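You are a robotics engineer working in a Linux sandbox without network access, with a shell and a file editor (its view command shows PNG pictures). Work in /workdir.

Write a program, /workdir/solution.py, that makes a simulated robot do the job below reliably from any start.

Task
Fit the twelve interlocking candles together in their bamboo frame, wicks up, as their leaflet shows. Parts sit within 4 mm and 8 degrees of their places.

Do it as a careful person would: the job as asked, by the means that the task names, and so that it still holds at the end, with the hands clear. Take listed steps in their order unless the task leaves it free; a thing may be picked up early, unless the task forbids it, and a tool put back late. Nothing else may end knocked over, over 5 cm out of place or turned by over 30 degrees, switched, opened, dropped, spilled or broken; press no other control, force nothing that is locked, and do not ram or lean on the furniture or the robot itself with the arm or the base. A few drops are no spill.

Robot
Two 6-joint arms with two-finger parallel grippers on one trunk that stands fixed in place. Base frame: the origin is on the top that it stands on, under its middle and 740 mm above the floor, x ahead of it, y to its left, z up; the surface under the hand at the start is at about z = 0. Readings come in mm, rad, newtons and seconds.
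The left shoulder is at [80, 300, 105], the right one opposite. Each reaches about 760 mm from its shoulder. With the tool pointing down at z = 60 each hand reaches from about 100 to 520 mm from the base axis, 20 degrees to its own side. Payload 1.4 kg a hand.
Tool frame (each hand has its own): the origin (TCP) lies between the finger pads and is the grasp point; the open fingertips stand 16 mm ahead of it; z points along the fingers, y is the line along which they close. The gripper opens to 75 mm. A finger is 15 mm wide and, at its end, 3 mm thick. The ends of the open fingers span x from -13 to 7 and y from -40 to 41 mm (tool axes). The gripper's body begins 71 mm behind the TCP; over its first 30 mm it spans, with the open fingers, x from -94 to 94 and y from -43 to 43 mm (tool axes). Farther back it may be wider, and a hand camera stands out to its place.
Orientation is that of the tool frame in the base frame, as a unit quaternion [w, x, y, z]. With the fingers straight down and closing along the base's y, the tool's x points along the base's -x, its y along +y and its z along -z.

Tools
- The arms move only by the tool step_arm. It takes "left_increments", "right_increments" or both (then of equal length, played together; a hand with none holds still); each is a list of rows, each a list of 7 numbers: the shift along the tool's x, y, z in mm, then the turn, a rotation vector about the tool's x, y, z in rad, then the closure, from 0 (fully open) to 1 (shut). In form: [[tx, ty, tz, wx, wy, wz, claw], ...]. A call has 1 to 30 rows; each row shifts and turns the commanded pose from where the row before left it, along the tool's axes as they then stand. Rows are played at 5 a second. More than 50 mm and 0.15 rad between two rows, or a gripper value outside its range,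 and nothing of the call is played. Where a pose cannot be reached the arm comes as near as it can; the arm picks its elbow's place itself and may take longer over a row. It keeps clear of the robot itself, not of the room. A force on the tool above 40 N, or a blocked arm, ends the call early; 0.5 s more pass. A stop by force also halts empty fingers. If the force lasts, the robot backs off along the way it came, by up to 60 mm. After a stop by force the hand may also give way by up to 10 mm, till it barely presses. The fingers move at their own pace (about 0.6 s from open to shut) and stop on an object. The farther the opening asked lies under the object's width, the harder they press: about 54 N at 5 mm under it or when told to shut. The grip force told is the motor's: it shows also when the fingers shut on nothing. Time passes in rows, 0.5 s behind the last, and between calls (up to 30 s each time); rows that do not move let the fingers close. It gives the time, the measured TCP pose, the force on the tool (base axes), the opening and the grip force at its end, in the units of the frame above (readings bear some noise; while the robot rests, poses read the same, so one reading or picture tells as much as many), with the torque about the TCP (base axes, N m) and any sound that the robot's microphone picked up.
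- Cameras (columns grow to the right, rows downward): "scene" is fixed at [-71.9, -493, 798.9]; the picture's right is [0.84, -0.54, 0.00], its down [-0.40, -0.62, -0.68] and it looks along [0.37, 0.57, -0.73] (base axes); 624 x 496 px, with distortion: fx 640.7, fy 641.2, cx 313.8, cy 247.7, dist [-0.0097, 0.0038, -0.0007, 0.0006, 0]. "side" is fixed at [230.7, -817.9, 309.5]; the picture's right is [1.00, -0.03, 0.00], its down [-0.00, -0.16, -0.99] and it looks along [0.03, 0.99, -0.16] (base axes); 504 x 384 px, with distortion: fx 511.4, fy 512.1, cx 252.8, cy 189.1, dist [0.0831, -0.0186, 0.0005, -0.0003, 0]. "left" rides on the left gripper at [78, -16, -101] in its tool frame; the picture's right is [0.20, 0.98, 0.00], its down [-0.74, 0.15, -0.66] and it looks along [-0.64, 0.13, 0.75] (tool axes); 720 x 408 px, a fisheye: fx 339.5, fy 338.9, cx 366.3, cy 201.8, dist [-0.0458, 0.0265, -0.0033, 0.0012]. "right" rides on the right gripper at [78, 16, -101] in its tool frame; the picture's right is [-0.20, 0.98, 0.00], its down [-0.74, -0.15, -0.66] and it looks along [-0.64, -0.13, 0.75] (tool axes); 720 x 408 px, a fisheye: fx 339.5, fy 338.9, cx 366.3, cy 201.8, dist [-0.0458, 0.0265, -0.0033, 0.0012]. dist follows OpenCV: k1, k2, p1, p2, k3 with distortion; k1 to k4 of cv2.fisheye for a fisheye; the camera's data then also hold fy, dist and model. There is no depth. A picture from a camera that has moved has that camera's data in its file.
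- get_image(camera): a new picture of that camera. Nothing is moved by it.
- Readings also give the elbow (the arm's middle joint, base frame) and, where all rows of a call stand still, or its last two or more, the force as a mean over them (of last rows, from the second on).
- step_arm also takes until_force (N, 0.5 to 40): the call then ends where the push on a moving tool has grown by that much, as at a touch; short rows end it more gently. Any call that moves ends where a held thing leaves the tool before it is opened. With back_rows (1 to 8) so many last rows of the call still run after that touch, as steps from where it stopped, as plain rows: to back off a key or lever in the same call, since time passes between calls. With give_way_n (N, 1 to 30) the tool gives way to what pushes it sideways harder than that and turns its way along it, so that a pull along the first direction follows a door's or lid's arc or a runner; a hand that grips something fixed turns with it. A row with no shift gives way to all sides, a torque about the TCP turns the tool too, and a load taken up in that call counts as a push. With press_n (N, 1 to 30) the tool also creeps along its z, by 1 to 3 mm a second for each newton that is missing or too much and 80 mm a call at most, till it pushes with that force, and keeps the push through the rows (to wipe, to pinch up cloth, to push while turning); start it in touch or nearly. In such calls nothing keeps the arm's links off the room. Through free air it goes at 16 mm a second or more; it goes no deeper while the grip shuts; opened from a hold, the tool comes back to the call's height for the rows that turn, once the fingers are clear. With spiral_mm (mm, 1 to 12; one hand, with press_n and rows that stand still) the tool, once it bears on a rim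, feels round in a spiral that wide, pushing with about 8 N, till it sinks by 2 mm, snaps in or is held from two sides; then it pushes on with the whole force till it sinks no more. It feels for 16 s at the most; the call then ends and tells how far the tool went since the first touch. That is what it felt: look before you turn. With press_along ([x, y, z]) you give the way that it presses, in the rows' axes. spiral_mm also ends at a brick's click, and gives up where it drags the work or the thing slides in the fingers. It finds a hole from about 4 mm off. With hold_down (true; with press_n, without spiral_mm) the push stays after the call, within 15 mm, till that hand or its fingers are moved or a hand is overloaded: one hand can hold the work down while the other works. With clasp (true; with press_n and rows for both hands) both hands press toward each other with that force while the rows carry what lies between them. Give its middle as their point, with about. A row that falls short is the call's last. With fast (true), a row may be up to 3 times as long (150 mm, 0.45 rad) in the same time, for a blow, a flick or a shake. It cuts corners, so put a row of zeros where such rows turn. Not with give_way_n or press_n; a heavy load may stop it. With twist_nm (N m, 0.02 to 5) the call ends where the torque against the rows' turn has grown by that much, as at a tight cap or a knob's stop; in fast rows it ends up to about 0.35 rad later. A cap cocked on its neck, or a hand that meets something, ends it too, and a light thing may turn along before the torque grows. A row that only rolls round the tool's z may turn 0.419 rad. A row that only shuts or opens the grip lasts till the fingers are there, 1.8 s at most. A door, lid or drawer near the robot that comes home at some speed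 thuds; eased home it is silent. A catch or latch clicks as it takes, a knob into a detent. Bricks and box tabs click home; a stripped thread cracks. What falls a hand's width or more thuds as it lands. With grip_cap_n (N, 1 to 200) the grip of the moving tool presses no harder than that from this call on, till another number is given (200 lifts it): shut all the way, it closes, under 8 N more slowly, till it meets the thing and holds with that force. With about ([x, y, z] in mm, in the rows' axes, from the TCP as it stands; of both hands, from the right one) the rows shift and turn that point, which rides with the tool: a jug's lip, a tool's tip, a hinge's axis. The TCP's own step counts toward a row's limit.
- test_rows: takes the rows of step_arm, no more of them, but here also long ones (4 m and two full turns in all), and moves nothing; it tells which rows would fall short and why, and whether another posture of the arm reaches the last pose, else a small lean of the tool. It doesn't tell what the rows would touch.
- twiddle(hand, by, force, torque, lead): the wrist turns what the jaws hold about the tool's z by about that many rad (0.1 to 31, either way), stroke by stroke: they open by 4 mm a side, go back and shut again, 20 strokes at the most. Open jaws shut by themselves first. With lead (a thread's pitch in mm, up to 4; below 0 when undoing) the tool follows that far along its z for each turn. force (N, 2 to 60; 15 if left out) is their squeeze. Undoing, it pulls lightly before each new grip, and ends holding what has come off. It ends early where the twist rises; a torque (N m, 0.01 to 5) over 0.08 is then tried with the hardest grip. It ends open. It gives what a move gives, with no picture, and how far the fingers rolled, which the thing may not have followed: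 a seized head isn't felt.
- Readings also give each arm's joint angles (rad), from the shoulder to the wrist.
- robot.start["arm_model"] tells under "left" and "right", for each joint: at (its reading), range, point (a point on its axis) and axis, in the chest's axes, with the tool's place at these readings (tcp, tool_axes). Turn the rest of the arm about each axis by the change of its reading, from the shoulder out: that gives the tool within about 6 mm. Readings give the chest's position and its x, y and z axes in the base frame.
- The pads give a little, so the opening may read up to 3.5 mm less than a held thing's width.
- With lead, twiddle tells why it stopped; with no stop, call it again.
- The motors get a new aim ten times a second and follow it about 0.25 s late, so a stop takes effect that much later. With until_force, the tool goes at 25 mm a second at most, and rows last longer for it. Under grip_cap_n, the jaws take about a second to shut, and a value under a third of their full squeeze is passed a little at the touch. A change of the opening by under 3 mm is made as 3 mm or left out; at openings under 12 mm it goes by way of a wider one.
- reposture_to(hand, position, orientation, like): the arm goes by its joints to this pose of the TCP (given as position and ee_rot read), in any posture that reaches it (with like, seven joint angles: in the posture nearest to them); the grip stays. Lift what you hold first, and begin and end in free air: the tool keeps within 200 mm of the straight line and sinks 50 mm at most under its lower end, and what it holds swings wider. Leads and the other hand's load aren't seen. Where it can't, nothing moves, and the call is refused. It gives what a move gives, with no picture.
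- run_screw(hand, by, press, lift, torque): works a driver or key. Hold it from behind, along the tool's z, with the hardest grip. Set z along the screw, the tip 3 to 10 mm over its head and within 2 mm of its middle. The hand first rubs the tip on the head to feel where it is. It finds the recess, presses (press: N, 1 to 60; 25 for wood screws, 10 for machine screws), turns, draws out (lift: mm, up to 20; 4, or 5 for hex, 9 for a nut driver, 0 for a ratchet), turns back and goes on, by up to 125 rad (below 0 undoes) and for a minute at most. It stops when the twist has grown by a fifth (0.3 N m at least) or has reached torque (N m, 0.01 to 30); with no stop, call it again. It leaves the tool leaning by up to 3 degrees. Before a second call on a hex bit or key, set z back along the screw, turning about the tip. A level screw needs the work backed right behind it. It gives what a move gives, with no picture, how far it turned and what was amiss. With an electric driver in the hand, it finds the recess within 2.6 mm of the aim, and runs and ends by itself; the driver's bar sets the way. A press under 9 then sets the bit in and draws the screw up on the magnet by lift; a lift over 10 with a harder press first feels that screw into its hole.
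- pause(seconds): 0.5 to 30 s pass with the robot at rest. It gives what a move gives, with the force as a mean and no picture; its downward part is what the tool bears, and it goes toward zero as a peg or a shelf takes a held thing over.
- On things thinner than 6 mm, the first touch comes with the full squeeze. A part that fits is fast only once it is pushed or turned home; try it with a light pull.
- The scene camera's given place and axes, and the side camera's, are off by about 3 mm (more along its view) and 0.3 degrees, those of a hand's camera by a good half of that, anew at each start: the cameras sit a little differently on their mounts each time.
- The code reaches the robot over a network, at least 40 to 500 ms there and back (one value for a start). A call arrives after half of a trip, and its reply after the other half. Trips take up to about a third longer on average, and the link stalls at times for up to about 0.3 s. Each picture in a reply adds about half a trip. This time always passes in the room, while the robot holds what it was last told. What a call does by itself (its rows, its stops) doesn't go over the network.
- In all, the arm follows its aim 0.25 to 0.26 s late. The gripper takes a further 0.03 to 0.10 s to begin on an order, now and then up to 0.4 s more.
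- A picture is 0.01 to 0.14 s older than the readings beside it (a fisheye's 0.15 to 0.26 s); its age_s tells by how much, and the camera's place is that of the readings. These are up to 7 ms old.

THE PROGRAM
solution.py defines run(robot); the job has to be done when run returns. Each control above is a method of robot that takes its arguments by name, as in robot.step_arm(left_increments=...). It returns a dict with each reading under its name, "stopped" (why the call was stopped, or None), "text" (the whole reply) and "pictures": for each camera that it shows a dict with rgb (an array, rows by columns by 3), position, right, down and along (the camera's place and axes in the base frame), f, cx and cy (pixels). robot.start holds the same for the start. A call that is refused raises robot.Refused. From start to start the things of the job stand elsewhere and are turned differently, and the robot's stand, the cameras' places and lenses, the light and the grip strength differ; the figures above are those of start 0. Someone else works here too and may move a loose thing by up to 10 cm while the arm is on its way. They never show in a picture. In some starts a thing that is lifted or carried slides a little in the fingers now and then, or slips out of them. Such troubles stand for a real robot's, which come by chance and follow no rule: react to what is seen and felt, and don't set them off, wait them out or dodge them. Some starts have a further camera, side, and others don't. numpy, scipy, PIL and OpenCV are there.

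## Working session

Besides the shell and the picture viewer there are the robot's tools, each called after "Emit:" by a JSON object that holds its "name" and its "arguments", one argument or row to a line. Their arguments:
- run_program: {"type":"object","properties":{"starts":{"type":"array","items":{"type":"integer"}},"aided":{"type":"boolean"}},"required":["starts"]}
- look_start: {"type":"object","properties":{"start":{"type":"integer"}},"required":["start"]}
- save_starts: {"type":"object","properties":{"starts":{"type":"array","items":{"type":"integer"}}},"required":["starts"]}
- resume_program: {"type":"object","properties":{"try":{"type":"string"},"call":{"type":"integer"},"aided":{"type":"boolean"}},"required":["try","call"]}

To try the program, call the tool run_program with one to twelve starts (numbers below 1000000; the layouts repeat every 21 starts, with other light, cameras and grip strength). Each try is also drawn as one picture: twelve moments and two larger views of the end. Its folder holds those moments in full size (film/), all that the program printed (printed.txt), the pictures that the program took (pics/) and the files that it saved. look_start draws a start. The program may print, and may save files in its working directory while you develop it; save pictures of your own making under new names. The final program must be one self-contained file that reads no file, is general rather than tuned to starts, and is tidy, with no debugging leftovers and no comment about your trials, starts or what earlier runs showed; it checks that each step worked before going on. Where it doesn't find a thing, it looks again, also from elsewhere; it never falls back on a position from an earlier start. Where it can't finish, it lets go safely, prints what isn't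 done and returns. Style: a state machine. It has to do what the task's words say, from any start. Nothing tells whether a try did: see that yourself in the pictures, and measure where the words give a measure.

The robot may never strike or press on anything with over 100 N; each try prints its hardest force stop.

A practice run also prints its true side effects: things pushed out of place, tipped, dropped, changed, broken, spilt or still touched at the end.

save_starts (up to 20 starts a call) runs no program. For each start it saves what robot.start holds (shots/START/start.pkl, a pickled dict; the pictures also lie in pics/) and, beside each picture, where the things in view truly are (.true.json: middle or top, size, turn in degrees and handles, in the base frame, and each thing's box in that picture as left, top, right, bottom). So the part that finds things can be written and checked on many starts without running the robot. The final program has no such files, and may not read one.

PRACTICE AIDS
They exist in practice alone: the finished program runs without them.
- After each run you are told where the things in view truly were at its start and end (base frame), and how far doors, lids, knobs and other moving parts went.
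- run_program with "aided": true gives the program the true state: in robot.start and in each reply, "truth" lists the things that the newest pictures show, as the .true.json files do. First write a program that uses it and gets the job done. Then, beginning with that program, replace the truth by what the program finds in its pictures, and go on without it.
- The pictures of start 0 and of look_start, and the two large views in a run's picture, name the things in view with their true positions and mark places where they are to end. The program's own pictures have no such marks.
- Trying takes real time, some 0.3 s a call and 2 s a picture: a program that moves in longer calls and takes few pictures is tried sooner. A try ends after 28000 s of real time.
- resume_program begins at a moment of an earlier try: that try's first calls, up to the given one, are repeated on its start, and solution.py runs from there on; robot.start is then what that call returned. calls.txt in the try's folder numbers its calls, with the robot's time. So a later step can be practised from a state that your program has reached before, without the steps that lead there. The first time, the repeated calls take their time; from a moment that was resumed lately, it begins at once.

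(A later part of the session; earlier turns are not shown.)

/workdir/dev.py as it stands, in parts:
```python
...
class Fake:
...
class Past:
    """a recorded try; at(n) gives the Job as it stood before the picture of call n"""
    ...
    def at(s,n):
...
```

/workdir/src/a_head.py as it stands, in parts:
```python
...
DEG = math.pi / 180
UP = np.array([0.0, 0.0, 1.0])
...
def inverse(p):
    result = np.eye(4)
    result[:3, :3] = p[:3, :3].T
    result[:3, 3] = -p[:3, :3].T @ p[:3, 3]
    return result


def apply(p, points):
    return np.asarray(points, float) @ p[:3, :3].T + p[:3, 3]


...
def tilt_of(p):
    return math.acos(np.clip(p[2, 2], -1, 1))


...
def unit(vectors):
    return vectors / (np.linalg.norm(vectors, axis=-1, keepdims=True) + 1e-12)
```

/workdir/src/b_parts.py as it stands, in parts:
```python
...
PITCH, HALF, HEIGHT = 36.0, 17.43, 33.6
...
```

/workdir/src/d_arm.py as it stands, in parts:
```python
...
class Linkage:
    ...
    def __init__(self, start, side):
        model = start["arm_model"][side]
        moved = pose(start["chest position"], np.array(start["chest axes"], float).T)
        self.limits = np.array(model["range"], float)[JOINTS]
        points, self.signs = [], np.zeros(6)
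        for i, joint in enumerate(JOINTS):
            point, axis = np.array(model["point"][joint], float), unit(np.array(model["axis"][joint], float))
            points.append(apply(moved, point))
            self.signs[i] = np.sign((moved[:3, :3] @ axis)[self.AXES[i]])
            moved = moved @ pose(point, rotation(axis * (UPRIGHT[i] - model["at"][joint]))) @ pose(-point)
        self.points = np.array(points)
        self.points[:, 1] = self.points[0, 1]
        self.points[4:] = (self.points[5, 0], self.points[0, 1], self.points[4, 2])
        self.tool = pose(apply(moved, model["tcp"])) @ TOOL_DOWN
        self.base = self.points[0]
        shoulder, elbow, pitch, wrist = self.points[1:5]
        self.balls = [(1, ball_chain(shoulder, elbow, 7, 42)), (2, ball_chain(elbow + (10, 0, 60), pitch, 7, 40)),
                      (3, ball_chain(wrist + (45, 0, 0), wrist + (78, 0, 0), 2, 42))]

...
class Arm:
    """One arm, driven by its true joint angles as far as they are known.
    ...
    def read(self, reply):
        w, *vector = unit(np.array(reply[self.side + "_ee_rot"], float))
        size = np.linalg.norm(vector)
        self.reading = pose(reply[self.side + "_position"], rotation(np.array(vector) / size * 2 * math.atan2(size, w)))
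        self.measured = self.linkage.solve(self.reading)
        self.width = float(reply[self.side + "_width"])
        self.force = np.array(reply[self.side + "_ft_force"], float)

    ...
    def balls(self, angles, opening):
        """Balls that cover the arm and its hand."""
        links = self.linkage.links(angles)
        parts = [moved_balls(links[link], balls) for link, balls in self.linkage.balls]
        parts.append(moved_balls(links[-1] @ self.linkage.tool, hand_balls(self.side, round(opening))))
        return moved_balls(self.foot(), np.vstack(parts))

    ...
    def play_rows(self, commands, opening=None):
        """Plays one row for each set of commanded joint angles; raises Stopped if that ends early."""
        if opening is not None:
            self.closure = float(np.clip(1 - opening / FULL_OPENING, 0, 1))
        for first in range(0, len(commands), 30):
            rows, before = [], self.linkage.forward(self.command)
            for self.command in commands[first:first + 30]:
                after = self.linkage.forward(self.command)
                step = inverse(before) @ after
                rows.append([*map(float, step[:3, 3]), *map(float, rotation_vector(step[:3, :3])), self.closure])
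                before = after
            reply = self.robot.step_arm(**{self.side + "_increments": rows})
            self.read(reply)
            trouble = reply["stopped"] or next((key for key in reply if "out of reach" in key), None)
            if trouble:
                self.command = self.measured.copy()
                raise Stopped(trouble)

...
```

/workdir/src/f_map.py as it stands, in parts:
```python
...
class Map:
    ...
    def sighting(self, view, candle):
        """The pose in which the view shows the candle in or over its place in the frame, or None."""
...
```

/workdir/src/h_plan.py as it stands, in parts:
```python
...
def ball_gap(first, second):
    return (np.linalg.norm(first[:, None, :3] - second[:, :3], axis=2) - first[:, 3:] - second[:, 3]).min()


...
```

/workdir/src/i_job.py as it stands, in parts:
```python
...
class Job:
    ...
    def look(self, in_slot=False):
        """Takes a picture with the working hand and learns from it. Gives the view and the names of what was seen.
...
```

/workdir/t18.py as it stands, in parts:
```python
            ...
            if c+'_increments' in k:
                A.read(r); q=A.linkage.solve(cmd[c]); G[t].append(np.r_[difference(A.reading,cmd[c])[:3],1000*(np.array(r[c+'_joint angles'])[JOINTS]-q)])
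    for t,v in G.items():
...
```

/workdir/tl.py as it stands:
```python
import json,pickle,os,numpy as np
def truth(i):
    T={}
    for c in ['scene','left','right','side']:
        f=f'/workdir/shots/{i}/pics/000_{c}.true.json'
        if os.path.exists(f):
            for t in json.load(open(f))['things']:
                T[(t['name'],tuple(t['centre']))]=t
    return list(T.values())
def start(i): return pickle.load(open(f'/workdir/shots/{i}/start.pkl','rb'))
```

```bash
cd /workdir && cat dbg.py rec.py dev.py t24.py mk.sh; ls runs | tail -20
```

```text
import time as _time, traceback as _tb, copy as _copy
np.set_printoptions(precision=2,suppress=True,linewidth=200)
_out=open('trace.txt','w')
def _snap(J):
    W=J.world
    return dict(poses=[b.pose for b in W.bodies],told=[b.told_from for b in W.bodies],placed=list(W.placed),cov=W.covariance.copy(),
      arms=[{k:_copy.copy(v) for k,v in vars(A).items() if k not in('robot','linkage') and not callable(v)} for A in J.arms],hold=J.hold,candle=J.candle and J.candle.name,arm=J.arm and J.arm.side)
_ODD=[]
def _instrument(J,robot):
    t0=_time.process_time(); w0=_time.time()
    def P(*a): print('[%d|%d|%.0f]'%(len(robot.log)-1,robot.pics,_time.process_time()-t0),*a,flush=True,file=_out)
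    def state(n):
        f=getattr(J,n)
        def g(*a,**k):
            robot.tag=n; s=''
            if n in 'search back_out press regrip put_aside recover abandon'.split(): _ODD.append('%s:%s@%d'%(n,J.candle and J.candle.name,len(robot.log)-1))
            try: r=f(*a,**k)
            except (Stopped,GiveUp) as e: P(n,'RAISED',repr(e)[:200]); raise
            if n in('choose','put_aside') and J.plan and r and r.__name__ in('approach','carry'): s='%s %s %s %s at %s'%(J.candle.name,J.plan.arm.side,tuple(J.plan.pinch),'IN' if J.plan.spot is None else 'detour to %s'%J.plan.spot[:2,3],None if J.candle.pose is None else J.candle.pose[:2,3].round())
            if n in('grip','insert','recover','carry'): s='width %.1f'%J.arm.width
            P(n,'->',r and r.__name__,s); return r
        g.__name__=n; setattr(J,n,g)
    src=[n for n in vars(Job) if not n.startswith('_')]
    for n in src[src.index('survey'):]: state(n)
    look=J.look
    def lk(*a,**k):
        robot.snaps[len(robot.log)]=dict(_snap(J),args=(a,k)); h=J.hold; t=J.arm.tool()
        r=look(*a,**k); s=''
        if h is not None:
            d=difference(J.hold,h); s='hold change %s %s'%(d[:3],d[3:]/DEG)
            if np.abs(d[:3]).max()>4 or np.abs(d[3:]).max()>5*DEG: _ODD.append('slide@%d'%(len(robot.log)-1))
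            if J.plan.spot is None and J.world.frame.pose is not None:
                tg=J.world.entry(J.candle); d=difference(J.arm.tool()@J.hold,tg); e=difference(tg,J.world.seat(J.candle)); s+=' off %s %s entry %s'%(d[:3],d[3:]/DEG,np.r_[e[:2],e[5]/DEG])
        d=difference(J.arm.tool(),t)
        P('   look',' '.join(n[:3] for n in r[1]),'shift',d[:3].round(1),s); return r
    J.look=lk
    judge=J.judge
    def jd(w):
        d=inverse(J.world.seat(J.candle))@w; P('   judge',J.candle.name,d[:3,3],'tilt %.1f yaw %.1f'%(tilt_of(d)/DEG,yaw_of(d)/DEG)); return judge(w)
    J.judge=jd
    for A in J.arms:
        def wrap_(A=A,rise=A.glide,settle=A.settle):
            def rs(t,h,*a,**k):
                r=rise(t,h,*a,**k); P('     glide to %.1f'%h[-1],difference(A.tool(),raised(t,h[-1]))[:3],'F',A.force); return r
            def st(way,*a,**k):
                settle(way,*a,**k)
                if J.planner: P('     settle',len(way),difference(A.tool(),A.tool(way[-1]))[:3])
            A.glide,A.settle=rs,st
        wrap_()
def run(robot):
    robot=Recorder(robot); J=Job(robot); _instrument(J,robot); w0=_time.time()
    try: J.run()
    except Exception: _tb.print_exc(file=_out); print('CRASH',_tb.format_exc().splitlines()[-1])
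    finally:
        robot.save(); _out.close(); print('real %.0f placed %d |'%(_time.time()-w0,len(J.world.placed)),' '.join(_ODD)[:400])

import pickle as _pickle
class Recorder:
    def __init__(s,robot):
        s._r=robot; s.start=robot.start; s.Refused=robot.Refused; s.log=[('start',{},s.pack(robot.start),'')]; s.tag=''; s.snaps={}; s.pics=0
    def pack(s,r):
        r=dict(r)
        if 'pictures' in r: r['pictures']={c:{a:(cv2.imencode('.png',b)[1] if a=='rgb' else b) for a,b in p.items()} for c,p in r['pictures'].items()}
        return r
    def __getattr__(s,n):
        def f(**k):
            r=getattr(s._r,n)(**k); s.log.append((n,k,s.pack(r),s.tag)); s.pics+=n=='get_image'; return r
        return f
    def save(s):
        _pickle.dump(s.log,open('log.pkl','wb')); _pickle.dump(s.snaps,open('snaps.pkl','wb'))
import glob,pickle,json,sys
for f in sorted(glob.glob('/workdir/src/[a-y]_*.py')): exec(compile(open(f).read(),f,'exec'))
from tl import truth,start
np.set_printoptions(precision=2,suppress=True,linewidth=170)
SH={n:CandleShape(s) for n,s in CANDLES.items()}; SH['frame']=FrameShape()
def true_bodies(tr):
    out={}
    for t in tr:
        n=t['name'].split()[0]; n='frame' if n=='bamboo' else n
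        if n in SH and ('candle' in t['name']):
            P=flat_pose(*t['centre'][:2],t['yaw']*DEG,t['centre'][2]-(13 if n=='frame' else 17))
            out[n]=Body(n,SH[n],P@pose(np.r_[-SH[n].box.mean(0)[:2],0]))
    return out
def draw(view,bodies,scale=2,crop=None,col=(0,255,0),im=None):
    if im is None: im=cv2.resize(view.image[:,:,::-1].astype(np.uint8),None,fx=scale,fy=scale,interpolation=cv2.INTER_CUBIC)
    for b in bodies:
        p,_=visible_edges(view,b,bodies)
        for u in view.project(apply(b.pose,p)): cv2.circle(im,tuple(np.round(((u+.5)*scale-.5)*16).astype(int)),10,col,-1,cv2.LINE_AA,4)
    if crop: im=im[crop[1]*scale:crop[3]*scale,crop[0]*scale:crop[2]*scale]
    return im
def grid(t,n):
    t=list(t)+[t[0]*0]*(-len(t)%n); return np.vstack([np.hstack(t[i:i+n]) for i in range(0,len(t),n)])
def loadpic(f):
    d=json.load(open(f+'.json')); d['rgb']=cv2.imread(f+'.png')[:,:,::-1].copy(); return d
def loadlog(run):
    d=sorted(glob.glob(f'/workdir/runs/{run}*'),key=len)[0]; L=pickle.load(open(d+'/log.pkl','rb'))
    for n,k,r,t in L:
        for p in r.get('pictures',{}).values(): p['rgb']=cv2.imdecode(p['rgb'],1)
    return L
class Fake:
    def __init__(s,st): s.start=st
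def replay(run):
    """yields (arm, picture, tag, reply) for each hand picture, with the arms' readings kept up"""
    L=loadlog(run); s=L[0][2]; AR={c:Arm(Fake(s),c) for c in ('left','right')}
    for c,A in AR.items(): A.calibrate(s['pictures'][c])
    for n,k,r,t in L[1:]:
        for c,A in AR.items():
            if c+'_position' in r: A.read(r)
            if n=='get_image' and c in r['pictures']: yield A,r['pictures'][c],t,r
def against_truth(M,B):
    """rigid planar alignment of the map to the truth; per-body errors"""
    ks=[b for b in M.known() if b.name in B]; P=np.array([b.pose[:2,3] for b in ks]); Q=np.array([B[b.name].pose[:2,3] for b in ks])
    ok=np.linalg.norm(P-Q-np.median(P-Q,0),axis=1)<30
    p=P-P[ok].mean(0); q=Q-Q[ok].mean(0); a=np.arctan2(np.cross(p[ok],q[ok]).sum(),(p[ok]*q[ok]).sum()); R=rotation((0,0,a))[:2,:2]
    E={b.name:(np.linalg.norm(R@pp-qq),wrap((yaw_of(b.pose)+a-yaw_of(B[b.name].pose))*(2 if b.name=='frame' else 1))/DEG/(2 if b.name=='frame' else 1)) for b,pp,qq in zip(ks,p,q)}
    return a/DEG,(Q[ok]-P[ok]).mean(0),E
def surveyed(i):
    bp,vp,er=pickle.load(open('v/map%d.pkl'%i,'rb')); V=[];AR=[]
    for (A,p,t,r),P in zip(replay('007_start%d'%i),vp):
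        v=A.view_of(p); v.pose=P; V.append(v)
        if A not in AR: AR.append(A)
    M=Map(AR)
    for b,P in zip(M.bodies,bp): b.pose=P
    for A,e in zip(AR,er): A.errors=e
    return M,V
def room_picture(R,M):
    im=cv2.applyColorMap(np.clip(R.heights*.8+40*(R.heights>0),0,255).astype(np.uint8),cv2.COLORMAP_JET)[::-1,::-1]; im=cv2.resize(im,None,fx=2,fy=2,interpolation=0)
    for b in M.known():
        P=apply(b.pose,b.shape.points)
        for p in P: im[int((TABLE_XS[-1]-p[0])/2),int((TABLE_YS[-1]-p[1])/2)]=255
    return im
class Past:
    """a recorded try; at(n) gives the Job as it stood before the picture of call n"""
    def __init__(s,run):
        s.dir=sorted(glob.glob(f'/workdir/runs/{run}*'),key=len)[0]; s.L=pickle.load(open(s.dir+'/log.pkl','rb')); s.snaps=pickle.load(open(s.dir+'/snaps.pkl','rb'))
        s.start=s.reply(0); s.Refused=Exception
    def reply(s,n):
        r=dict(s.L[n][2]); r['pictures']={c:dict(p,rgb=cv2.imdecode(p['rgb'],1)) for c,p in r.get('pictures',{}).items()}; return r
    def get_image(s,camera): return s.reply(s.n)
    def truth(s,n): return true_bodies(s.L[n][2]['truth'])
    def at(s,n):
        s.n=n; d=pickle.loads(pickle.dumps(s.snaps[n]))
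        if not hasattr(s,'J'): s.J=Job(s)
        J=s.J; W=J.world
        for b,P,t in zip(W.bodies,d['poses'],d['told']): b.pose=P; b.told_from=t
        W.placed=d['placed']; W.covariance=d['cov']
        for A,v in zip(J.arms,d['arms']): vars(A).update(v)
        J.hold=d['hold']; J.candle=W.candles.get(d['candle']); J.arm=next(A for A in J.arms if A.side==d['arm'])
        return J
    def shown(s,n,scale=2,crop=(160,0,580,330)):
        J=s.at(n); a,k=s.snaps[n].get('args',((),{})); v,seen=J.look(*a,**k); B=J.world.known()
        if J.hold is not None: B=B+[J.candle.at(v.pose@inverse(J.arm.lens)@J.hold)]
        im=draw(v,B,scale,crop).copy(); cv2.putText(im,'%d %s'%(n,s.L[n][3]),(5,20),0,.6,(255,255,255),2); return im
from dev import *
ims=[]
for spec in sys.argv[1:]:
    run,n=spec.split(':'); n=int(n); P=Past(run); n=max(k for k in P.snaps if k<=n); J=P.at(n); v,seen=J.look(in_slot=True); w=J.world.sighting(v,J.candle)
    c=v.project(J.world.seat(J.candle)[:3,3]+25*UP).astype(int); c=np.clip(c,(90,90),(630,318)); crop=(c[0]-90,c[1]-90,c[0]+90,c[1]+90)
    v.image=np.clip((v.image/255)**.6*255,0,255)
    raw=draw(v,[],3,crop); im=draw(v,J.world.others(J.candle)+[J.candle.at(w)],3,crop); ims+=[raw,im]
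cv2.imwrite('v/a.png',grid(ims,4)[:,:,:]); 
#!/bin/bash
# mk.sh exp.py : library parts + recorder + experiment -> solution.py
cat src/[a-y]_*.py rec.py $1 > solution.py; python3 -m py_compile solution.py
011_start6
012_start4
013_start11
013_start12
013_start13
013_start14
013_start15
013_start16
013_start17
013_start18
013_start19
013_start20
014_start0
014_start12
014_start13
014_start16
014_start2
014_start4
014_start6
014_start8
```

```bash
cd /workdir && cat > t25.py <<'E'
from dev import *
import pickle
out=[]
for run in sys.argv[1:]:
    P=Past(run)
    for n in sorted(P.snaps):
        a,k=P.snaps[n].get('args',((),{}))
        if not (k.get('in_slot') or (a and a[0])): continue
        J=P.at(n); v,seen=J.look(*a,**k); w=J.world.sighting(v,J.candle)
        if w is None: print(run,n,J.candle.name,None); continue
        seat=J.world.seat(J.candle); top=apply(w,HEIGHT*UP); ray=unit(top-v.eye); st=apply(seat,HEIGHT*UP)
        s=((st-top)[:2]@ray[:2])/(ray[:2]@ray[:2]); z=(top+s*ray-st)[2]
        fl=top+ray*(st-top)[2]/ray[2]
        print(run,n,J.candle.name,'raw %.1f slid %.1f elev %.0f tilt %.1f'%((top-st)[2],z,-math.asin(ray[2])/DEG,tilt_of(w)/DEG),'flat',apply(inverse(seat),fl)[:2],flush=True)
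E
export OMP_NUM_THREADS=1 OPENBLAS_NUM_THREADS=1
(python3 t25.py 014_start0 014_start12 014_start13 014_start16 > v/o1.txt &  python3 t25.py 014_start2 014_start4 014_start6 014_start8 > v/o2.txt; wait); cat v/o1.txt v/o2.txt | awk '{print $3,$5,$7,$9,$11}' | sort | awk '{a[$1]=a[$1]" "$2"/"$3} END{for(k in a) print k":"a[k]}'; cat v/o1.txt v/o2.txt | awk '{print $9}' | sort -n | uniq -c | tr '\n' ' '
```

```text
orange: -0.1/0.1 -0.5/-0.4 0.1/0.3 0.5/-0.0 0.9/-1.2
purple: -0.0/0.9 0.2/-1.7 0.3/0.0 0.4/-0.6 0.5/1.0 0.6/-0.4 0.6/1.6 1.3/-1.4
brown: -0.3/-0.6 0.9/-0.2 2.0/-1.1 2.1/0.9 2.4/1.3 2.9/-0.1 2.9/-0.1 2.9/3.3 3.4/1.6 3.6/1.8 3.8/1.9 4.0/1.9 4.1/2.1 4.5/-0.2 4.5/0.0 4.6/2.1 4.8/0.1 5.3/-0.0 5.4/-0.1 5.6/-0.0 5.8/-0.1 6.0/-0.1
red: -0.1/-0.5 -0.3/1.8 0.4/-0.3 0.6/2.6
grey: 0.2/-1.3 0.2/2.0 0.5/0.7 0.9/1.4 1.0/4.5 1.3/1.6 1.9/1.1 2.1/5.0 2.5/1.8 2.5/6.5
yellow: 0.3/-2.6 0.6/2.0 0.7/-2.9 0.7/-3.2 0.8/1.1 0.9/2.5 1.0/-2.7 1.2/-3.8
white: -0.0/-1.6 0.2/-0.8 0.3/0.7 0.6/-2.6 0.9/1.0 0.9/1.3 1.2/-0.2 1.6/3.7
pink: -0.0/-0.1 -0.3/1.5 -0.5/-1.2 -0.5/2.8 0.1/0.4 0.2/1.0 0.5/0.7 1.2/1.1
black: 1.3/-0.6 1.6/-0.4 4.6/3.3 4.7/3.4 4.8/3.2 4.9/3.5 5.1/3.2 5.1/3.6 5.3/0.4 5.3/3.2 5.3/3.3 5.4/3.4 5.7/1.3 5.8/0.5 5.8/0.9 6.1/0.7 6.1/0.8 6.1/0.8 6.1/0.8 6.2/0.9
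teal: -0.5/-3.8 0.0/-1.4 0.2/-0.6 0.2/0.2 0.3/-2.5 0.4/-0.6 0.4/-5.6 1.1/-1.7
green: -0.0/2.2 0.0/1.1 0.9/-2.6 1.1/-3.2 1.2/0.8 1.4/-1.5 2.4/1.9 2.7/2.0 2.9/-0.7 3.1/-0.7 3.2/-0.6 3.3/-0.7 3.3/-0.8 3.3/-0.9 3.3/2.6 3.4/-0.7 3.4/-0.8 3.5/-0.7 3.6/2.2 3.6/2.2 3.6/2.2 3.6/2.3 3.7/2.3 3.8/1.8 3.8/2.1 3.9/1.7 3.9/2.1 4.0/1.7 4.0/1.8 4.0/1.8 4.1/1.8 4.1/1.8 4.2/1.7
blue: 0.7/1.5 0.9/1.5 1.0/6.8 1.1/-0.7 1.7/-6.1
      2 37       2 38       1 39       1 40       1 44       2 46       1 47       4 50       2 51       3 53       1 55       2 57       4 58       7 59      19 60      19 61      14 62      11 63      12 64      19 65       4 66       1 67       1 71       2 72       1 73       1 77       1 78       1 79 
```

```bash
cd /workdir && grep -h "glide to -4" runs/014_*/trace.txt | awk '{$1="";print}' | head -70 | cut -c1-70 | paste - - ; grep -B12 -A3 "RAISED.*reach" runs/014_start0/trace.txt | cut -c1-200 | head -60
```

```text
 glide to -4.0 [0.57 0.53 4.12] F [ 0.6 -2.8 12.5]	 glide to -4.0 [ 0.04 -0.56 4.5 ] F [ 1.4 -2.6 11. ]
 glide to -4.0 [ 0.22 -0.29 4.01] F [ 1.3 -3.8 10.2]	 glide to -4.0 [-0.25 -0.16 4.28] F [ 1.8 -3.1 10.8]
 glide to -4.0 [0.27 0.23 4.16] F [ 1.1 -2. 13.1]	 glide to -4.0 [0.56 0.39 4.75] F [ 0.9 -2.9 11.3]
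 glide to -4.0 [0.13 0.58 4.17] F [ 1.6 -3.1 12.4]	 glide to -4.0 [ 0.41 -0.35 4.13] F [ 1.5 -3.3 12.2]
 glide to -4.0 [0.41 0.23 4.07] F [ 2.3 -3.1 11.6]	 glide to -4.0 [-0.25 -0.04 5.57] F [-1.7 2.5 16.7]
 glide to -4.0 [-0.36 -0.05 4.59] F [ 0.8 -1.9 11.9]	 glide to -4.0 [0.4 0.13 4.24] F [ 0.4 -2.2 16. ]
 glide to -4.0 [0.01 0.28 4.12] F [-1.8 -0.9 15.1]	 glide to -4.0 [-0.74 0.81 4.38] F [-0.4 -1.9 14.9]
 glide to -4.0 [-0.22 0.78 4.69] F [-0.2 -2.5 15.2]	 glide to -4.0 [0.25 0.19 3.86] F [ 0.3 -2.2 13. ]
 glide to -4.0 [0.54 1. 4.51] F [-0.8 -2.3 12.9]	 glide to -4.0 [0.5 0.97 4.13] F [ 1.1 -2.9 14.2]
 glide to -4.0 [-0.24 0.18 4.62] F [ 2.1 -1.3 12.7]	 glide to -4.0 [-0.12 0.31 4.84] F [ 2.6 -0.7 13.7]
 glide to -4.0 [-1.07 0.37 5.32] F [ 0.6 0. 13.2]	 glide to -4.0 [-1.2 -0.03 4.53] F [ 4.1 -1.7 12.8]
 glide to -4.0 [-0.88 0.39 5.28] F [ 3.6 -0.1 14.6]	 glide to -4.0 [0. 0.42 4.92] F [ 2.4 -1.7 14.3]
 glide to -4.0 [0.44 0.55 4.94] F [ 2.5 -0.7 14.5]	 glide to -4.0 [-0.46 0.57 4.54] F [ 2.9 -1.2 12.5]
 glide to -4.0 [0.66 0.44 4.38] F [ 1. -2.9 13.8]	 glide to -4.0 [0.62 0.34 4.32] F [ 0.7 -3. 15.2]
 glide to -4.0 [ 0.39 -0.25 4.39] F [-0.1 -2.5 16.7]	 glide to -4.0 [-0.3 -0.49 4.28] F [ 0.8 -2.2 12.8]
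 glide to -4.0 [ 0.76 -0.58 4.64] F [ 0.7 -2.4 14.9]	 glide to -4.0 [ 0.46 -0.31 4.59] F [ 1.1 -2.8 14.4]
 glide to -4.0 [-0.1 0.19 4.62] F [ 1.1 -3.4 13.2]	 glide to -4.0 [-0.22 -0.16 4.25] F [ 0.8 -2.5 13.8]
 glide to -4.0 [-0.42 0.02 5.61] F [0.9 0.7 9. ]	 glide to -4.0 [-1.12 0.42 5.27] F [ 2.3 -0.3 14.8]
 glide to -4.0 [ 0. -1.04 5.62] F [ 1.5 1.2 11.9]	 glide to -4.0 [-0.8 -0.57 5.91] F [ 2.4 -2. 14.5]
 glide to -4.0 [-1. -0.28 5.25] F [ 3.1 -0.2 16.1]	 glide to -4.0 [-0.76 0.94 5.32] F [ 2.4 -1.3 14.2]
 glide to -4.0 [-0.15 0.2 5.74] F [ 2.9 -1.3 14.3]	 glide to -4.0 [-1.26 0.21 5.51] F [ 2.5 -1. 16. ]
 glide to -4.0 [ 0.15 -0.38 5.9 ] F [ 3.1 -0.8 17.5]	 glide to -4.0 [0.8 1.03 5.66] F [ 0.3 -6.3 12.4]
 glide to -4.0 [-0.11 -1.19 3.53] F [ 0.6 1.5 16. ]	 glide to -4.0 [-0.19 -0.09 3.99] F [ 1.4 2.8 16.5]
 glide to -4.0 [ 0.66 -0.06 4.61] F [ 0.4 2.7 15.4]	 glide to -4.0 [-0.13 0.29 4.05] F [-0.2 2.1 15.4]
 glide to -4.0 [-0.2 -0.53 3.8 ] F [-1.2 3.3 13. ]	 glide to -4.0 [-0.02 -0.53 4.08] F [ 1.1 2. 16. ]
 glide to -4.0 [0.09 0.3 4.13] F [-0.4 2.6 16.2]	 glide to -4.0 [-0.32 -0.69 4.83] F [ 1. 2.6 16.1]
 glide to -4.0 [1.01 0.82 4.51] F [ 1.6 -3.1 12. ]	 glide to -4.0 [0.61 0.65 4.72] F [ 1.2 -2.2 12. ]
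 glide to -4.0 [ 0.28 -0.13 4.66] F [-1.1 0.6 8.9]	 glide to -4.0 [0.4 0.57 4.91] F [ 1. -2.6 11.7]
 glide to -4.0 [-0.06 0.53 5.07] F [ 2.1 -2.1 11.4]	 glide to -4.0 [0.63 0.2 4.6 ] F [ 1.5 -2.7 12.3]
 glide to -4.0 [0.84 0.02 5.35] F [ 1.1 -2.1 13.1]	 glide to -4.0 [0.16 0.65 4.94] F [ 0.9 -2.4 12.9]
[67|19|39]      settle 1 [ 0.07 -0.48 -0.59]
[67|19|39] align -> insert 
[68|19|39]      glide to 26.6 [-0.37 -0.41  0.81] F [0.  0.2 0.2]
[69|19|39]      glide to 6.5 [-0.35 -0.73  0.34] F [ 0.5 -0.3  1. ]
[70|19|39]      glide to 0.5 [-0.98 -0.64  0.44] F [0.3 0.2 1.1]
[70|19|39] insert -> release width 34.3
[72|19|39]      glide to 38.6 [ 0.4   0.03 -2.34] F [-0.3 -0.3 -0.5]
[73|19|39]      settle 1 [-0.11 -0.72  0.42]
[73|19|39] release -> check 
[74|20|39]    look yel gre tea pin ora blu fra shift [-0.1 -0.  -0.2] 
[74|20|39]    judge white [-1.21 -0.01  1.21] tilt 0.5 yaw -0.1
[74|20|39] check -> choose 
[75|20|40] choose RAISED Stopped('right hand out of reach, approached as far as the arm can')
[77|20|40]      glide to 0.0 [ 0.97  0.99 -0.7 ] F [ 0.5 -0.3  0.9]
[77|20|40] recover -> choose width 50.3
[77|20|40] choose -> approach grey left (0, 0, 0) IN at [233. 115.]
--
[130|32|50]      settle 1 [-0.34 -0.51  0.3 ]
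[130|32|50] align -> insert 
[131|32|50]      glide to 26.6 [-0.17  0.16 -0.51] F [-0.8 -0.4 -0.9]
[132|32|50]      glide to 6.5 [-0.65 -0.46 -0.51] F [0.8 0.2 0.6]
[133|32|50]      glide to 0.5 [0.04 0.   0.85] F [0.3 0.1 0.7]
[133|32|50] insert -> release width 34.2
[135|32|50]      glide to 38.7 [ 0.48 -0.06 -3.75] F [-0.4 -0.6  0. ]
[136|32|50]      settle 1 [ 0.7  -0.62  0.06]
[136|32|50] release -> check 
[137|33|50]    look yel whi gre pur pin ora bro fra shift [-0.2  0.3  0.2] 
[137|33|50]    judge teal [1.08 0.12 0.2 ] tilt 0.7 yaw 0.5
[137|33|50] check -> choose 
[138|33|51] choose RAISED Stopped('right hand out of reach, approached as far as the arm can')
[140|33|51]      glide to 0.0 [ 0.29  0.03 -1.79] F [0.5 0.  1.6]
[140|33|51] recover -> choose width 50.2
[140|33|51] choose -> approach pink left (1, 0, 0) IN at [339. 189.]
```

```bash
cd /workdir && grep -B6 -A3 "RAISED.*reach" runs/014_start4/trace.txt | cut -c1-220 | head -60; echo; grep -B10 -A6 "put_aside ->" runs/014_start16/trace.txt | cut -c1-220 | head -30; echo;  grep -B8 -A6 "^\[154" runs/014_start12/trace.txt | cut -c1-220
```

```text
[124|33|60] check -> choose 
[124|33|60] choose -> approach pink left (2, -16, 0) IN at [150. 232.]
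[126|33|60]      settle 15 [-0.97  1.02  0.38]
[127|34|62]    look gre pur pin blu bro fra shift [ 0.1 -3.5 -1.7] 
[128|34|62]      settle 1 [ 0.23 -0.52 -0.17]
[128|34|62] approach -> grip 
[129|34|62] grip RAISED Stopped('left hand out of reach, approached as far as the arm can')
[131|34|62]      glide to 28.7 [ 0.68 -0.15 -3.49] F [ 0.7 -0.1 -0.2]
[131|34|62] recover -> choose width 50.2
[131|34|62] choose -> approach pink left (0, -16, 0) IN at [149. 232.]
[133|34|62]      settle 20 [ 2.03 -0.6  -0.54]
[134|35|63]    look yel whi gre tea pin bla fra shift [-1.2 -0.1 -0. ] 
[135|35|63]      settle 1 [ 0.95 -0.26  0.93]
[135|35|63] approach -> grip 
[136|35|63] grip RAISED Stopped('left hand out of reach, approached as far as the arm can')
[138|35|63]      glide to 25.3 [-0.87  0.88 -2.23] F [ 0.4 -0.9 -0.8]
[138|35|63] recover -> choose width 50.2
[138|35|63] choose -> approach pink left (2, -8, 0) IN at [149. 232.]
[140|35|63]      settle 17 [-2.85  1.79 -2.47]
[141|36|65]    look pin blu fra shift [-0.8 -0.1 -0.6] 
[142|36|65]      settle 1 [0.08 0.69 0.27]
[142|36|65] approach -> grip 
[143|36|65] grip RAISED Stopped('left hand out of reach, approached as far as the arm can')
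[145|36|65]      glide to 33.2 [ 0.75 -1.04 -0.12] F [-0.7 -0.3 -0.8]
[145|36|65] recover -> choose width 50.2
[145|36|65] choose -> approach pink left (2, 0, 0) IN at [149. 232.]
[146|36|65]      settle 6 [ 0.7  -1.09  2.19]
[147|37|66]    look pur pin blu bro fra shift [-0.3  0.8 -0.1] 
[148|37|66]      settle 1 [ 1.15 -0.36  0.87]
[148|37|66] approach -> grip 
[149|37|67] grip RAISED Stopped('left hand out of reach, approached as far as the arm can')
[151|37|67]      glide to 28.1 [ 1.17 -0.34 -1.23] F [ 0.3  0.3 -0.8]
[151|37|67] recover -> choose width 50.2
[151|37|67] choose -> approach pink left (3, -24, -8) detour to [210. 220.] at [149. 232.]

[45|15|37]    look whi tea blu shift [ 0.6  2.6 -1.1] 
[46|15|37]      settle 1 [0.73 0.05 0.35]
[46|15|37] approach -> grip 
[47|15|37]      glide to 0.0 [-0.25 -0.38 -0.34] F [-0.8 -0.7  0.8]
[49|15|37]      glide to 28.0 [ 0.73 -0.03 -4.17] F [-0.3  0.  -1.8]
[49|15|37] grip -> carry width 34.3
[51|15|37]      settle 18 [ 0.62  0.82 -1.16]
[51|15|37] carry -> align width 34.3
[52|16|38]    look whi yel pur ora bro fra shift [0.4 1.2 1.3] hold change [-0.96  0.21 -0.21] [ 0.11 -0.61  0.  ] off [ 0.34  2.78 46.87] [ 1.08 -0.16  0.47] entry [-1.49  0.44 -0.5 ]
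[52|16|38] align -> put_aside 
[52|16|38] put_aside -> carry white right (1, 0, 0) detour to [290. -80.] at None
[53|16|38]      settle 11 [ 0.19 -0.31 -0.03]
[53|16|38] carry -> set_down width 34.3
[54|17|39]    look whi yel pur pin blu fra shift [-1.6 -0.9 -0.6] hold change [-0.07  0.09  0.17] [-0.09  0.29  0.02]
[55|17|39]      glide to -0.7 [ 0.22 -0.14  1.62] F [0.  1.2 6.7]
[57|17|39]      glide to 28.0 [ 0.91 -0.54 -2.12] F [-1.2  0.3 -0.6]
[57|17|39] set_down -> choose 

[148|37|54]    look gre fra shift [-2.  -1.6 -0.5] 
[149|37|54]      settle 1 [-0.37 -0.22  0.91]
[149|37|54] approach -> grip 
[150|37|54]      glide to 0.0 [0.23 0.03 0.36] F [-0.4 -0.1  1.7]
[152|37|54]      glide to 28.0 [ 0.32  0.99 -2.97] F [ 1.3  0.3 -0.5]
[152|37|54] grip -> carry width 34.3
[153|37|54]      settle 10 [-0.97 -0.39 -1.78]
[153|37|54] carry -> set_down width 34.3
[154|38|54]    look gre red bla shift [-0.1  0.7  0.1] hold change [ 8.32 -0.11  1.02] [ 0.32  5.17 -0.58]
[155|38|54]      glide to 7.7 [-0.46 -0.41  0.59] F [-0.1  1.   0.5]
[157|38|54]      glide to 28.0 [ 0.75 -0.36 -0.37] F [-1.2  0.5 -1. ]
[157|38|54] set_down -> choose 
[157|38|54] choose -> approach green left (2, 0, 0) IN at [393. 320.]
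[158|38|54]      settle 13 [1.38 0.48 1.83]
[159|39|54]    look yel gre bro fra shift [ 0.5  0.4 -0.3] 
```

```bash
cd /workdir && cat > t26.py <<'E'
from dev import *
for spec in sys.argv[1:]:
    run,n=spec.split(':'); n=int(n); P=Past(run); r=P.L[n][2]; k=P.L[n][1]
    side='left' if 'left_increments' in k else 'right'
    print(spec,side,len(k[side+'_increments']),'rows'); print(r['text'][:260].replace('\n',' | '))
    print({a:b for a,b in r.items() if 'reach' in a}, r[side+'_joint angles'],r[side+'_position'], 'before',P.L[n-1][2][side+'_joint angles'],P.L[n-1][2][side+'_position'],'dt',r['clock']-P.L[n-1][2]['clock'])
print(np.array(P.start['arm_model']['right']['range']).T)
E
python3 t26.py 014_start0:75 014_start0:138 014_start4:129 014_start4:136 014_start4:143 014_start4:149
```

```text
014_start0:75 right 22 rows
clock: 185.2 | left_position: [224.7, 294.1, 171.6] | left_ee_rot: [0.107, 0.009, 0.994, -0.017] | left_ft_force: [-0.6, -0.3, -1.1] | left_torque: [0.02, 0.0, 0.05] | left_width: 50.0 | left_finger_force: 0.1 | left_joint angles: [0.002, -0.412, 0.0, 1.946, 1.393, 1.534, -Traceback (most recent call last):
  File "/workdir/t26.py", line 6, in <module>
    print({a:b for a,b in r.items() if 'reach' in a}, r[side+'_joint angles'],r[side+'_position'], 'before',P.L[n-1][2][side+'_joint angles'],P.L[n-1][2][side+'_position'],'dt',r['clock']-P.L[n-1][2]['clock'])
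                                                                                                            ~~~~~~~~~~~^^^^^^^^^^^^^^^^^^^^^^
KeyError: 'right_joint angles'
```

```bash
cd /workdir && sed -i "s/P.L\[n-1\]\[2\]\[side+'_joint angles'\],P.L\[n-1\]\[2\]\[side+'_position'\],'dt',r\['clock'\]-P.L\[n-1\]\[2\]\['clock'\]/b0[side+'_joint angles'],b0[side+'_position'],'dt',r['clock']-b0['clock']/; s/print(r\['text'\].*$/b0=next(l[2] for l in P.L[n-1::-1] if side+'_position' in l[2])/" t26.py && python3 t26.py 014_start0:75 014_start0:138 014_start4:129 014_start4:136 014_start4:143 014_start4:149
```

```text
014_start0:75 right 22 rows
{'right hand out of reach, approached as far as the arm can': 'row 19 (row 19: joint 4 at its end (1 is at the shoulder); short by 3.0 mm and 0.017 rad)'} [0.134, -0.426, 0.0, 1.841, 1.527, 1.539, 0.028] [205.8, -273.9, 198.6] before [0.867, 0.384, 0.0, 1.511, 1.222, 1.463, -0.691] [288.9, -45.2, 85.7] dt 5.899999999999977
014_start0:138 right 14 rows
{'right hand out of reach, approached as far as the arm can': 'row 11 (row 11: joint 4 at its end (1 is at the shoulder); short by 4.0 mm and 0.017 rad)'} [0.133, -0.419, 0.0, 1.84, 1.529, 1.539, 0.021] [206.5, -274.1, 197.9] before [0.588, 0.552, 0.0, 1.274, 1.41, 1.548, 0.593] [337.0, -81.0, 91.2] dt 3.7000000000000455
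014_start4:129 left 5 rows
{'left hand out of reach, approached as far as the arm can': "row 2 (row 2: the arm would meet the robot's body; short by 6.0 mm and 0.0 rad)"} [1.332, -0.316, 0.0, 2.433, 1.25, 1.745, -0.784] [140.5, 220.5, 60.4] before [1.332, -0.316, 0.0, 2.416, 1.271, 1.745, -0.791] [140.9, 219.4, 64.9] dt 1.0
014_start4:136 left 5 rows
{'left hand out of reach, approached as far as the arm can': "row 1 (row 1: the arm would meet the robot's body; short by 5.0 mm and 0.0 rad)"} [-0.15, -0.394, 0.0, 2.47, 1.267, 1.342, 0.845] [157.5, 244.1, 64.8] before [-0.15, -0.398, 0.0, 2.463, 1.278, 1.342, 0.845] [157.2, 243.8, 67.0] dt 0.8000000000000114
014_start4:143 left 5 rows
{'left hand out of reach, approached as far as the arm can': "row 3 (row 3: the arm would meet the robot's body; short by 5.0 mm and 0.0 rad)"} [1.22, -0.426, 0.0, 2.47, 1.21, 1.658, -0.911] [141.5, 220.1, 55.3] before [1.21, -0.442, 0.0, 2.438, 1.255, 1.653, -0.92] [141.4, 221.1, 64.5] dt 1.1999999999999886
014_start4:149 left 5 rows
{'left hand out of reach, approached as far as the arm can': "row 2 (row 2: the arm would meet the robot's body; short by 6.0 mm and 0.0 rad)"} [1.082, -0.543, 0.0, 2.475, 1.225, 1.552, -1.051] [141.6, 220.5, 60.0] before [1.075, -0.545, 0.0, 2.459, 1.241, 1.552, -1.059] [143.1, 220.4, 64.1] dt 1.0
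[[-2.58 -1.54  0.    0.03 -1.54  0.03 -2.06]
 [ 3.02  2.06  0.    3.05  1.54  3.11  2.06]]
```

```bash
cd /workdir && cat > t27.py <<'E'
from dev import *
rows=[]
for d in sorted(glob.glob('runs/01[1-4]*')):
    try: L=pickle.load(open(d+'/log.pkl','rb'))
    except Exception: continue
    st=L[0][2]; AR={c:Arm(Fake(st),c) for c in ('left','right')}
    for n,(nm,k,r,t) in enumerate(L):
        if nm!='step_arm': continue
        c='left' if 'left_increments' in k else 'right'; A=AR[c]; A.read(r)
        bad=[v for a,v in r.items() if 'out of reach' in a and 'meet' in v]
        B=A.balls(A.measured,A.width); hand=B[16:]; rad=np.hypot(*(hand[:,:2]-A.linkage.base[:2]).T)-hand[:,3]
        g=[rad[(hand[:,2]-hand[:,3]<h)].min(initial=999) for h in (60,90,120,150)]
        rows.append((g[3],d[5:],n,c,np.round(g),round(ball_gap(hand,B[:6])),round(ball_gap(B[:16],B[:1]*[1,1,0,0]+0)),A.measured.round(2),bool(bad)))
rows.sort(key=lambda r:r[0])
for r in rows[:28]: print(*r[1:])
print([r[1:] for r in rows[28:] if r[-1]])
print(AR['left'].linkage.points)
E
python3 t27.py
```

```text
014_start4 138 left [999.  81.  74.  63.] 15 63 [-0.16 -0.42  2.39  1.37  1.34  0.84] False
014_start4 133 left [83. 75. 63. 63.] 7 63 [-0.15 -0.4   2.47  1.27  1.34  0.85] False
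014_start4 137 left [83. 75. 64. 64.] 7 63 [-0.15 -0.4   2.47  1.27  1.34  0.84] False
014_start4 135 left [83. 79. 64. 64.] 7 63 [-0.15 -0.4   2.46  1.28  1.34  0.84] False
014_start4 136 left [84. 75. 64. 64.] 7 63 [-0.15 -0.4   2.47  1.27  1.34  0.84] True
014_start4 140 left [79. 74. 65. 65.] 5 63 [ 1.23 -0.44  2.45  1.25  1.65 -0.9 ] False
014_start4 149 left [83. 77. 65. 65.] 5 63 [ 1.08 -0.54  2.48  1.23  1.55 -1.05] True
014_start4 150 left [83. 77. 65. 65.] 5 63 [ 1.08 -0.54  2.48  1.23  1.55 -1.05] False
014_start4 146 left [84. 77. 65. 65.] 6 63 [ 1.08 -0.55  2.46  1.25  1.55 -1.06] False
014_start4 148 left [85. 78. 66. 66.] 7 63 [ 1.08 -0.54  2.46  1.24  1.55 -1.06] False
014_start4 151 left [999.  83.  74.  66.] 15 63 [ 1.08 -0.55  2.37  1.33  1.55 -1.05] False
011_start4 96 left [82. 77. 67. 67.] 8 63 [ 1.22 -0.45  2.44  1.25  1.66 -0.91] False
014_start4 142 left [83. 77. 67. 67.] 9 63 [ 1.21 -0.44  2.44  1.26  1.65 -0.92] False
011_start4 97 left [82. 75. 68. 68.] 7 63 [ 1.21 -0.43  2.47  1.21  1.66 -0.91] True
014_start4 143 left [82. 75. 68. 68.] 7 63 [ 1.22 -0.43  2.47  1.21  1.66 -0.91] True
014_start4 144 left [82. 75. 68. 68.] 7 63 [ 1.22 -0.43  2.47  1.21  1.66 -0.91] False
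014_start4 145 left [999.  84.  79.  69.] 18 63 [ 1.22 -0.45  2.35  1.35  1.67 -0.9 ] False
011_start4 93 left [85. 79. 69. 69.] 10 63 [ 1.22 -0.45  2.44  1.25  1.65 -0.92] False
011_start4 94 left [85. 80. 70. 70.] 10 63 [ 1.22 -0.44  2.44  1.24  1.65 -0.91] False
014_start4 129 left [82. 78. 71. 71.] 11 63 [ 1.33 -0.32  2.43  1.25  1.74 -0.78] True
014_start4 130 left [82. 78. 71. 71.] 11 63 [ 1.33 -0.32  2.43  1.25  1.74 -0.78] False
014_start4 131 left [999.  83.  76.  71.] 18 63 [ 1.33 -0.34  2.35  1.36  1.75 -0.79] False
011_start11 115 left [88. 76. 72. 72.] 12 63 [-0.3  -0.51  2.55  1.12  1.6  -1.13] False
014_start4 128 left [84. 79. 72. 72.] 13 63 [ 1.33 -0.32  2.42  1.27  1.75 -0.79] False
011_start11 114 left [93. 85. 73. 73.] 15 63 [-0.3  -0.52  2.45  1.24  1.6  -1.13] False
014_start4 126 left [85. 80. 73. 73.] 13 63 [ 1.33 -0.32  2.42  1.26  1.74 -0.78] False
011_start11 112 left [93. 86. 73. 73.] 15 63 [-0.29 -0.52  2.45  1.24  1.6  -1.12] False
011_start11 116 left [96. 84. 74. 74.] 15 63 [-0.29 -0.5   2.55  1.12  1.6  -1.12] False
[]
[[ 60.   300.1   64.1 ]
 [ 80.   300.1  105.  ]
 [182.82 300.1  348.22]
 [433.55 300.1  376.12]
 [433.5  300.1  302.09]
 [433.5  300.1  302.09]]
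```

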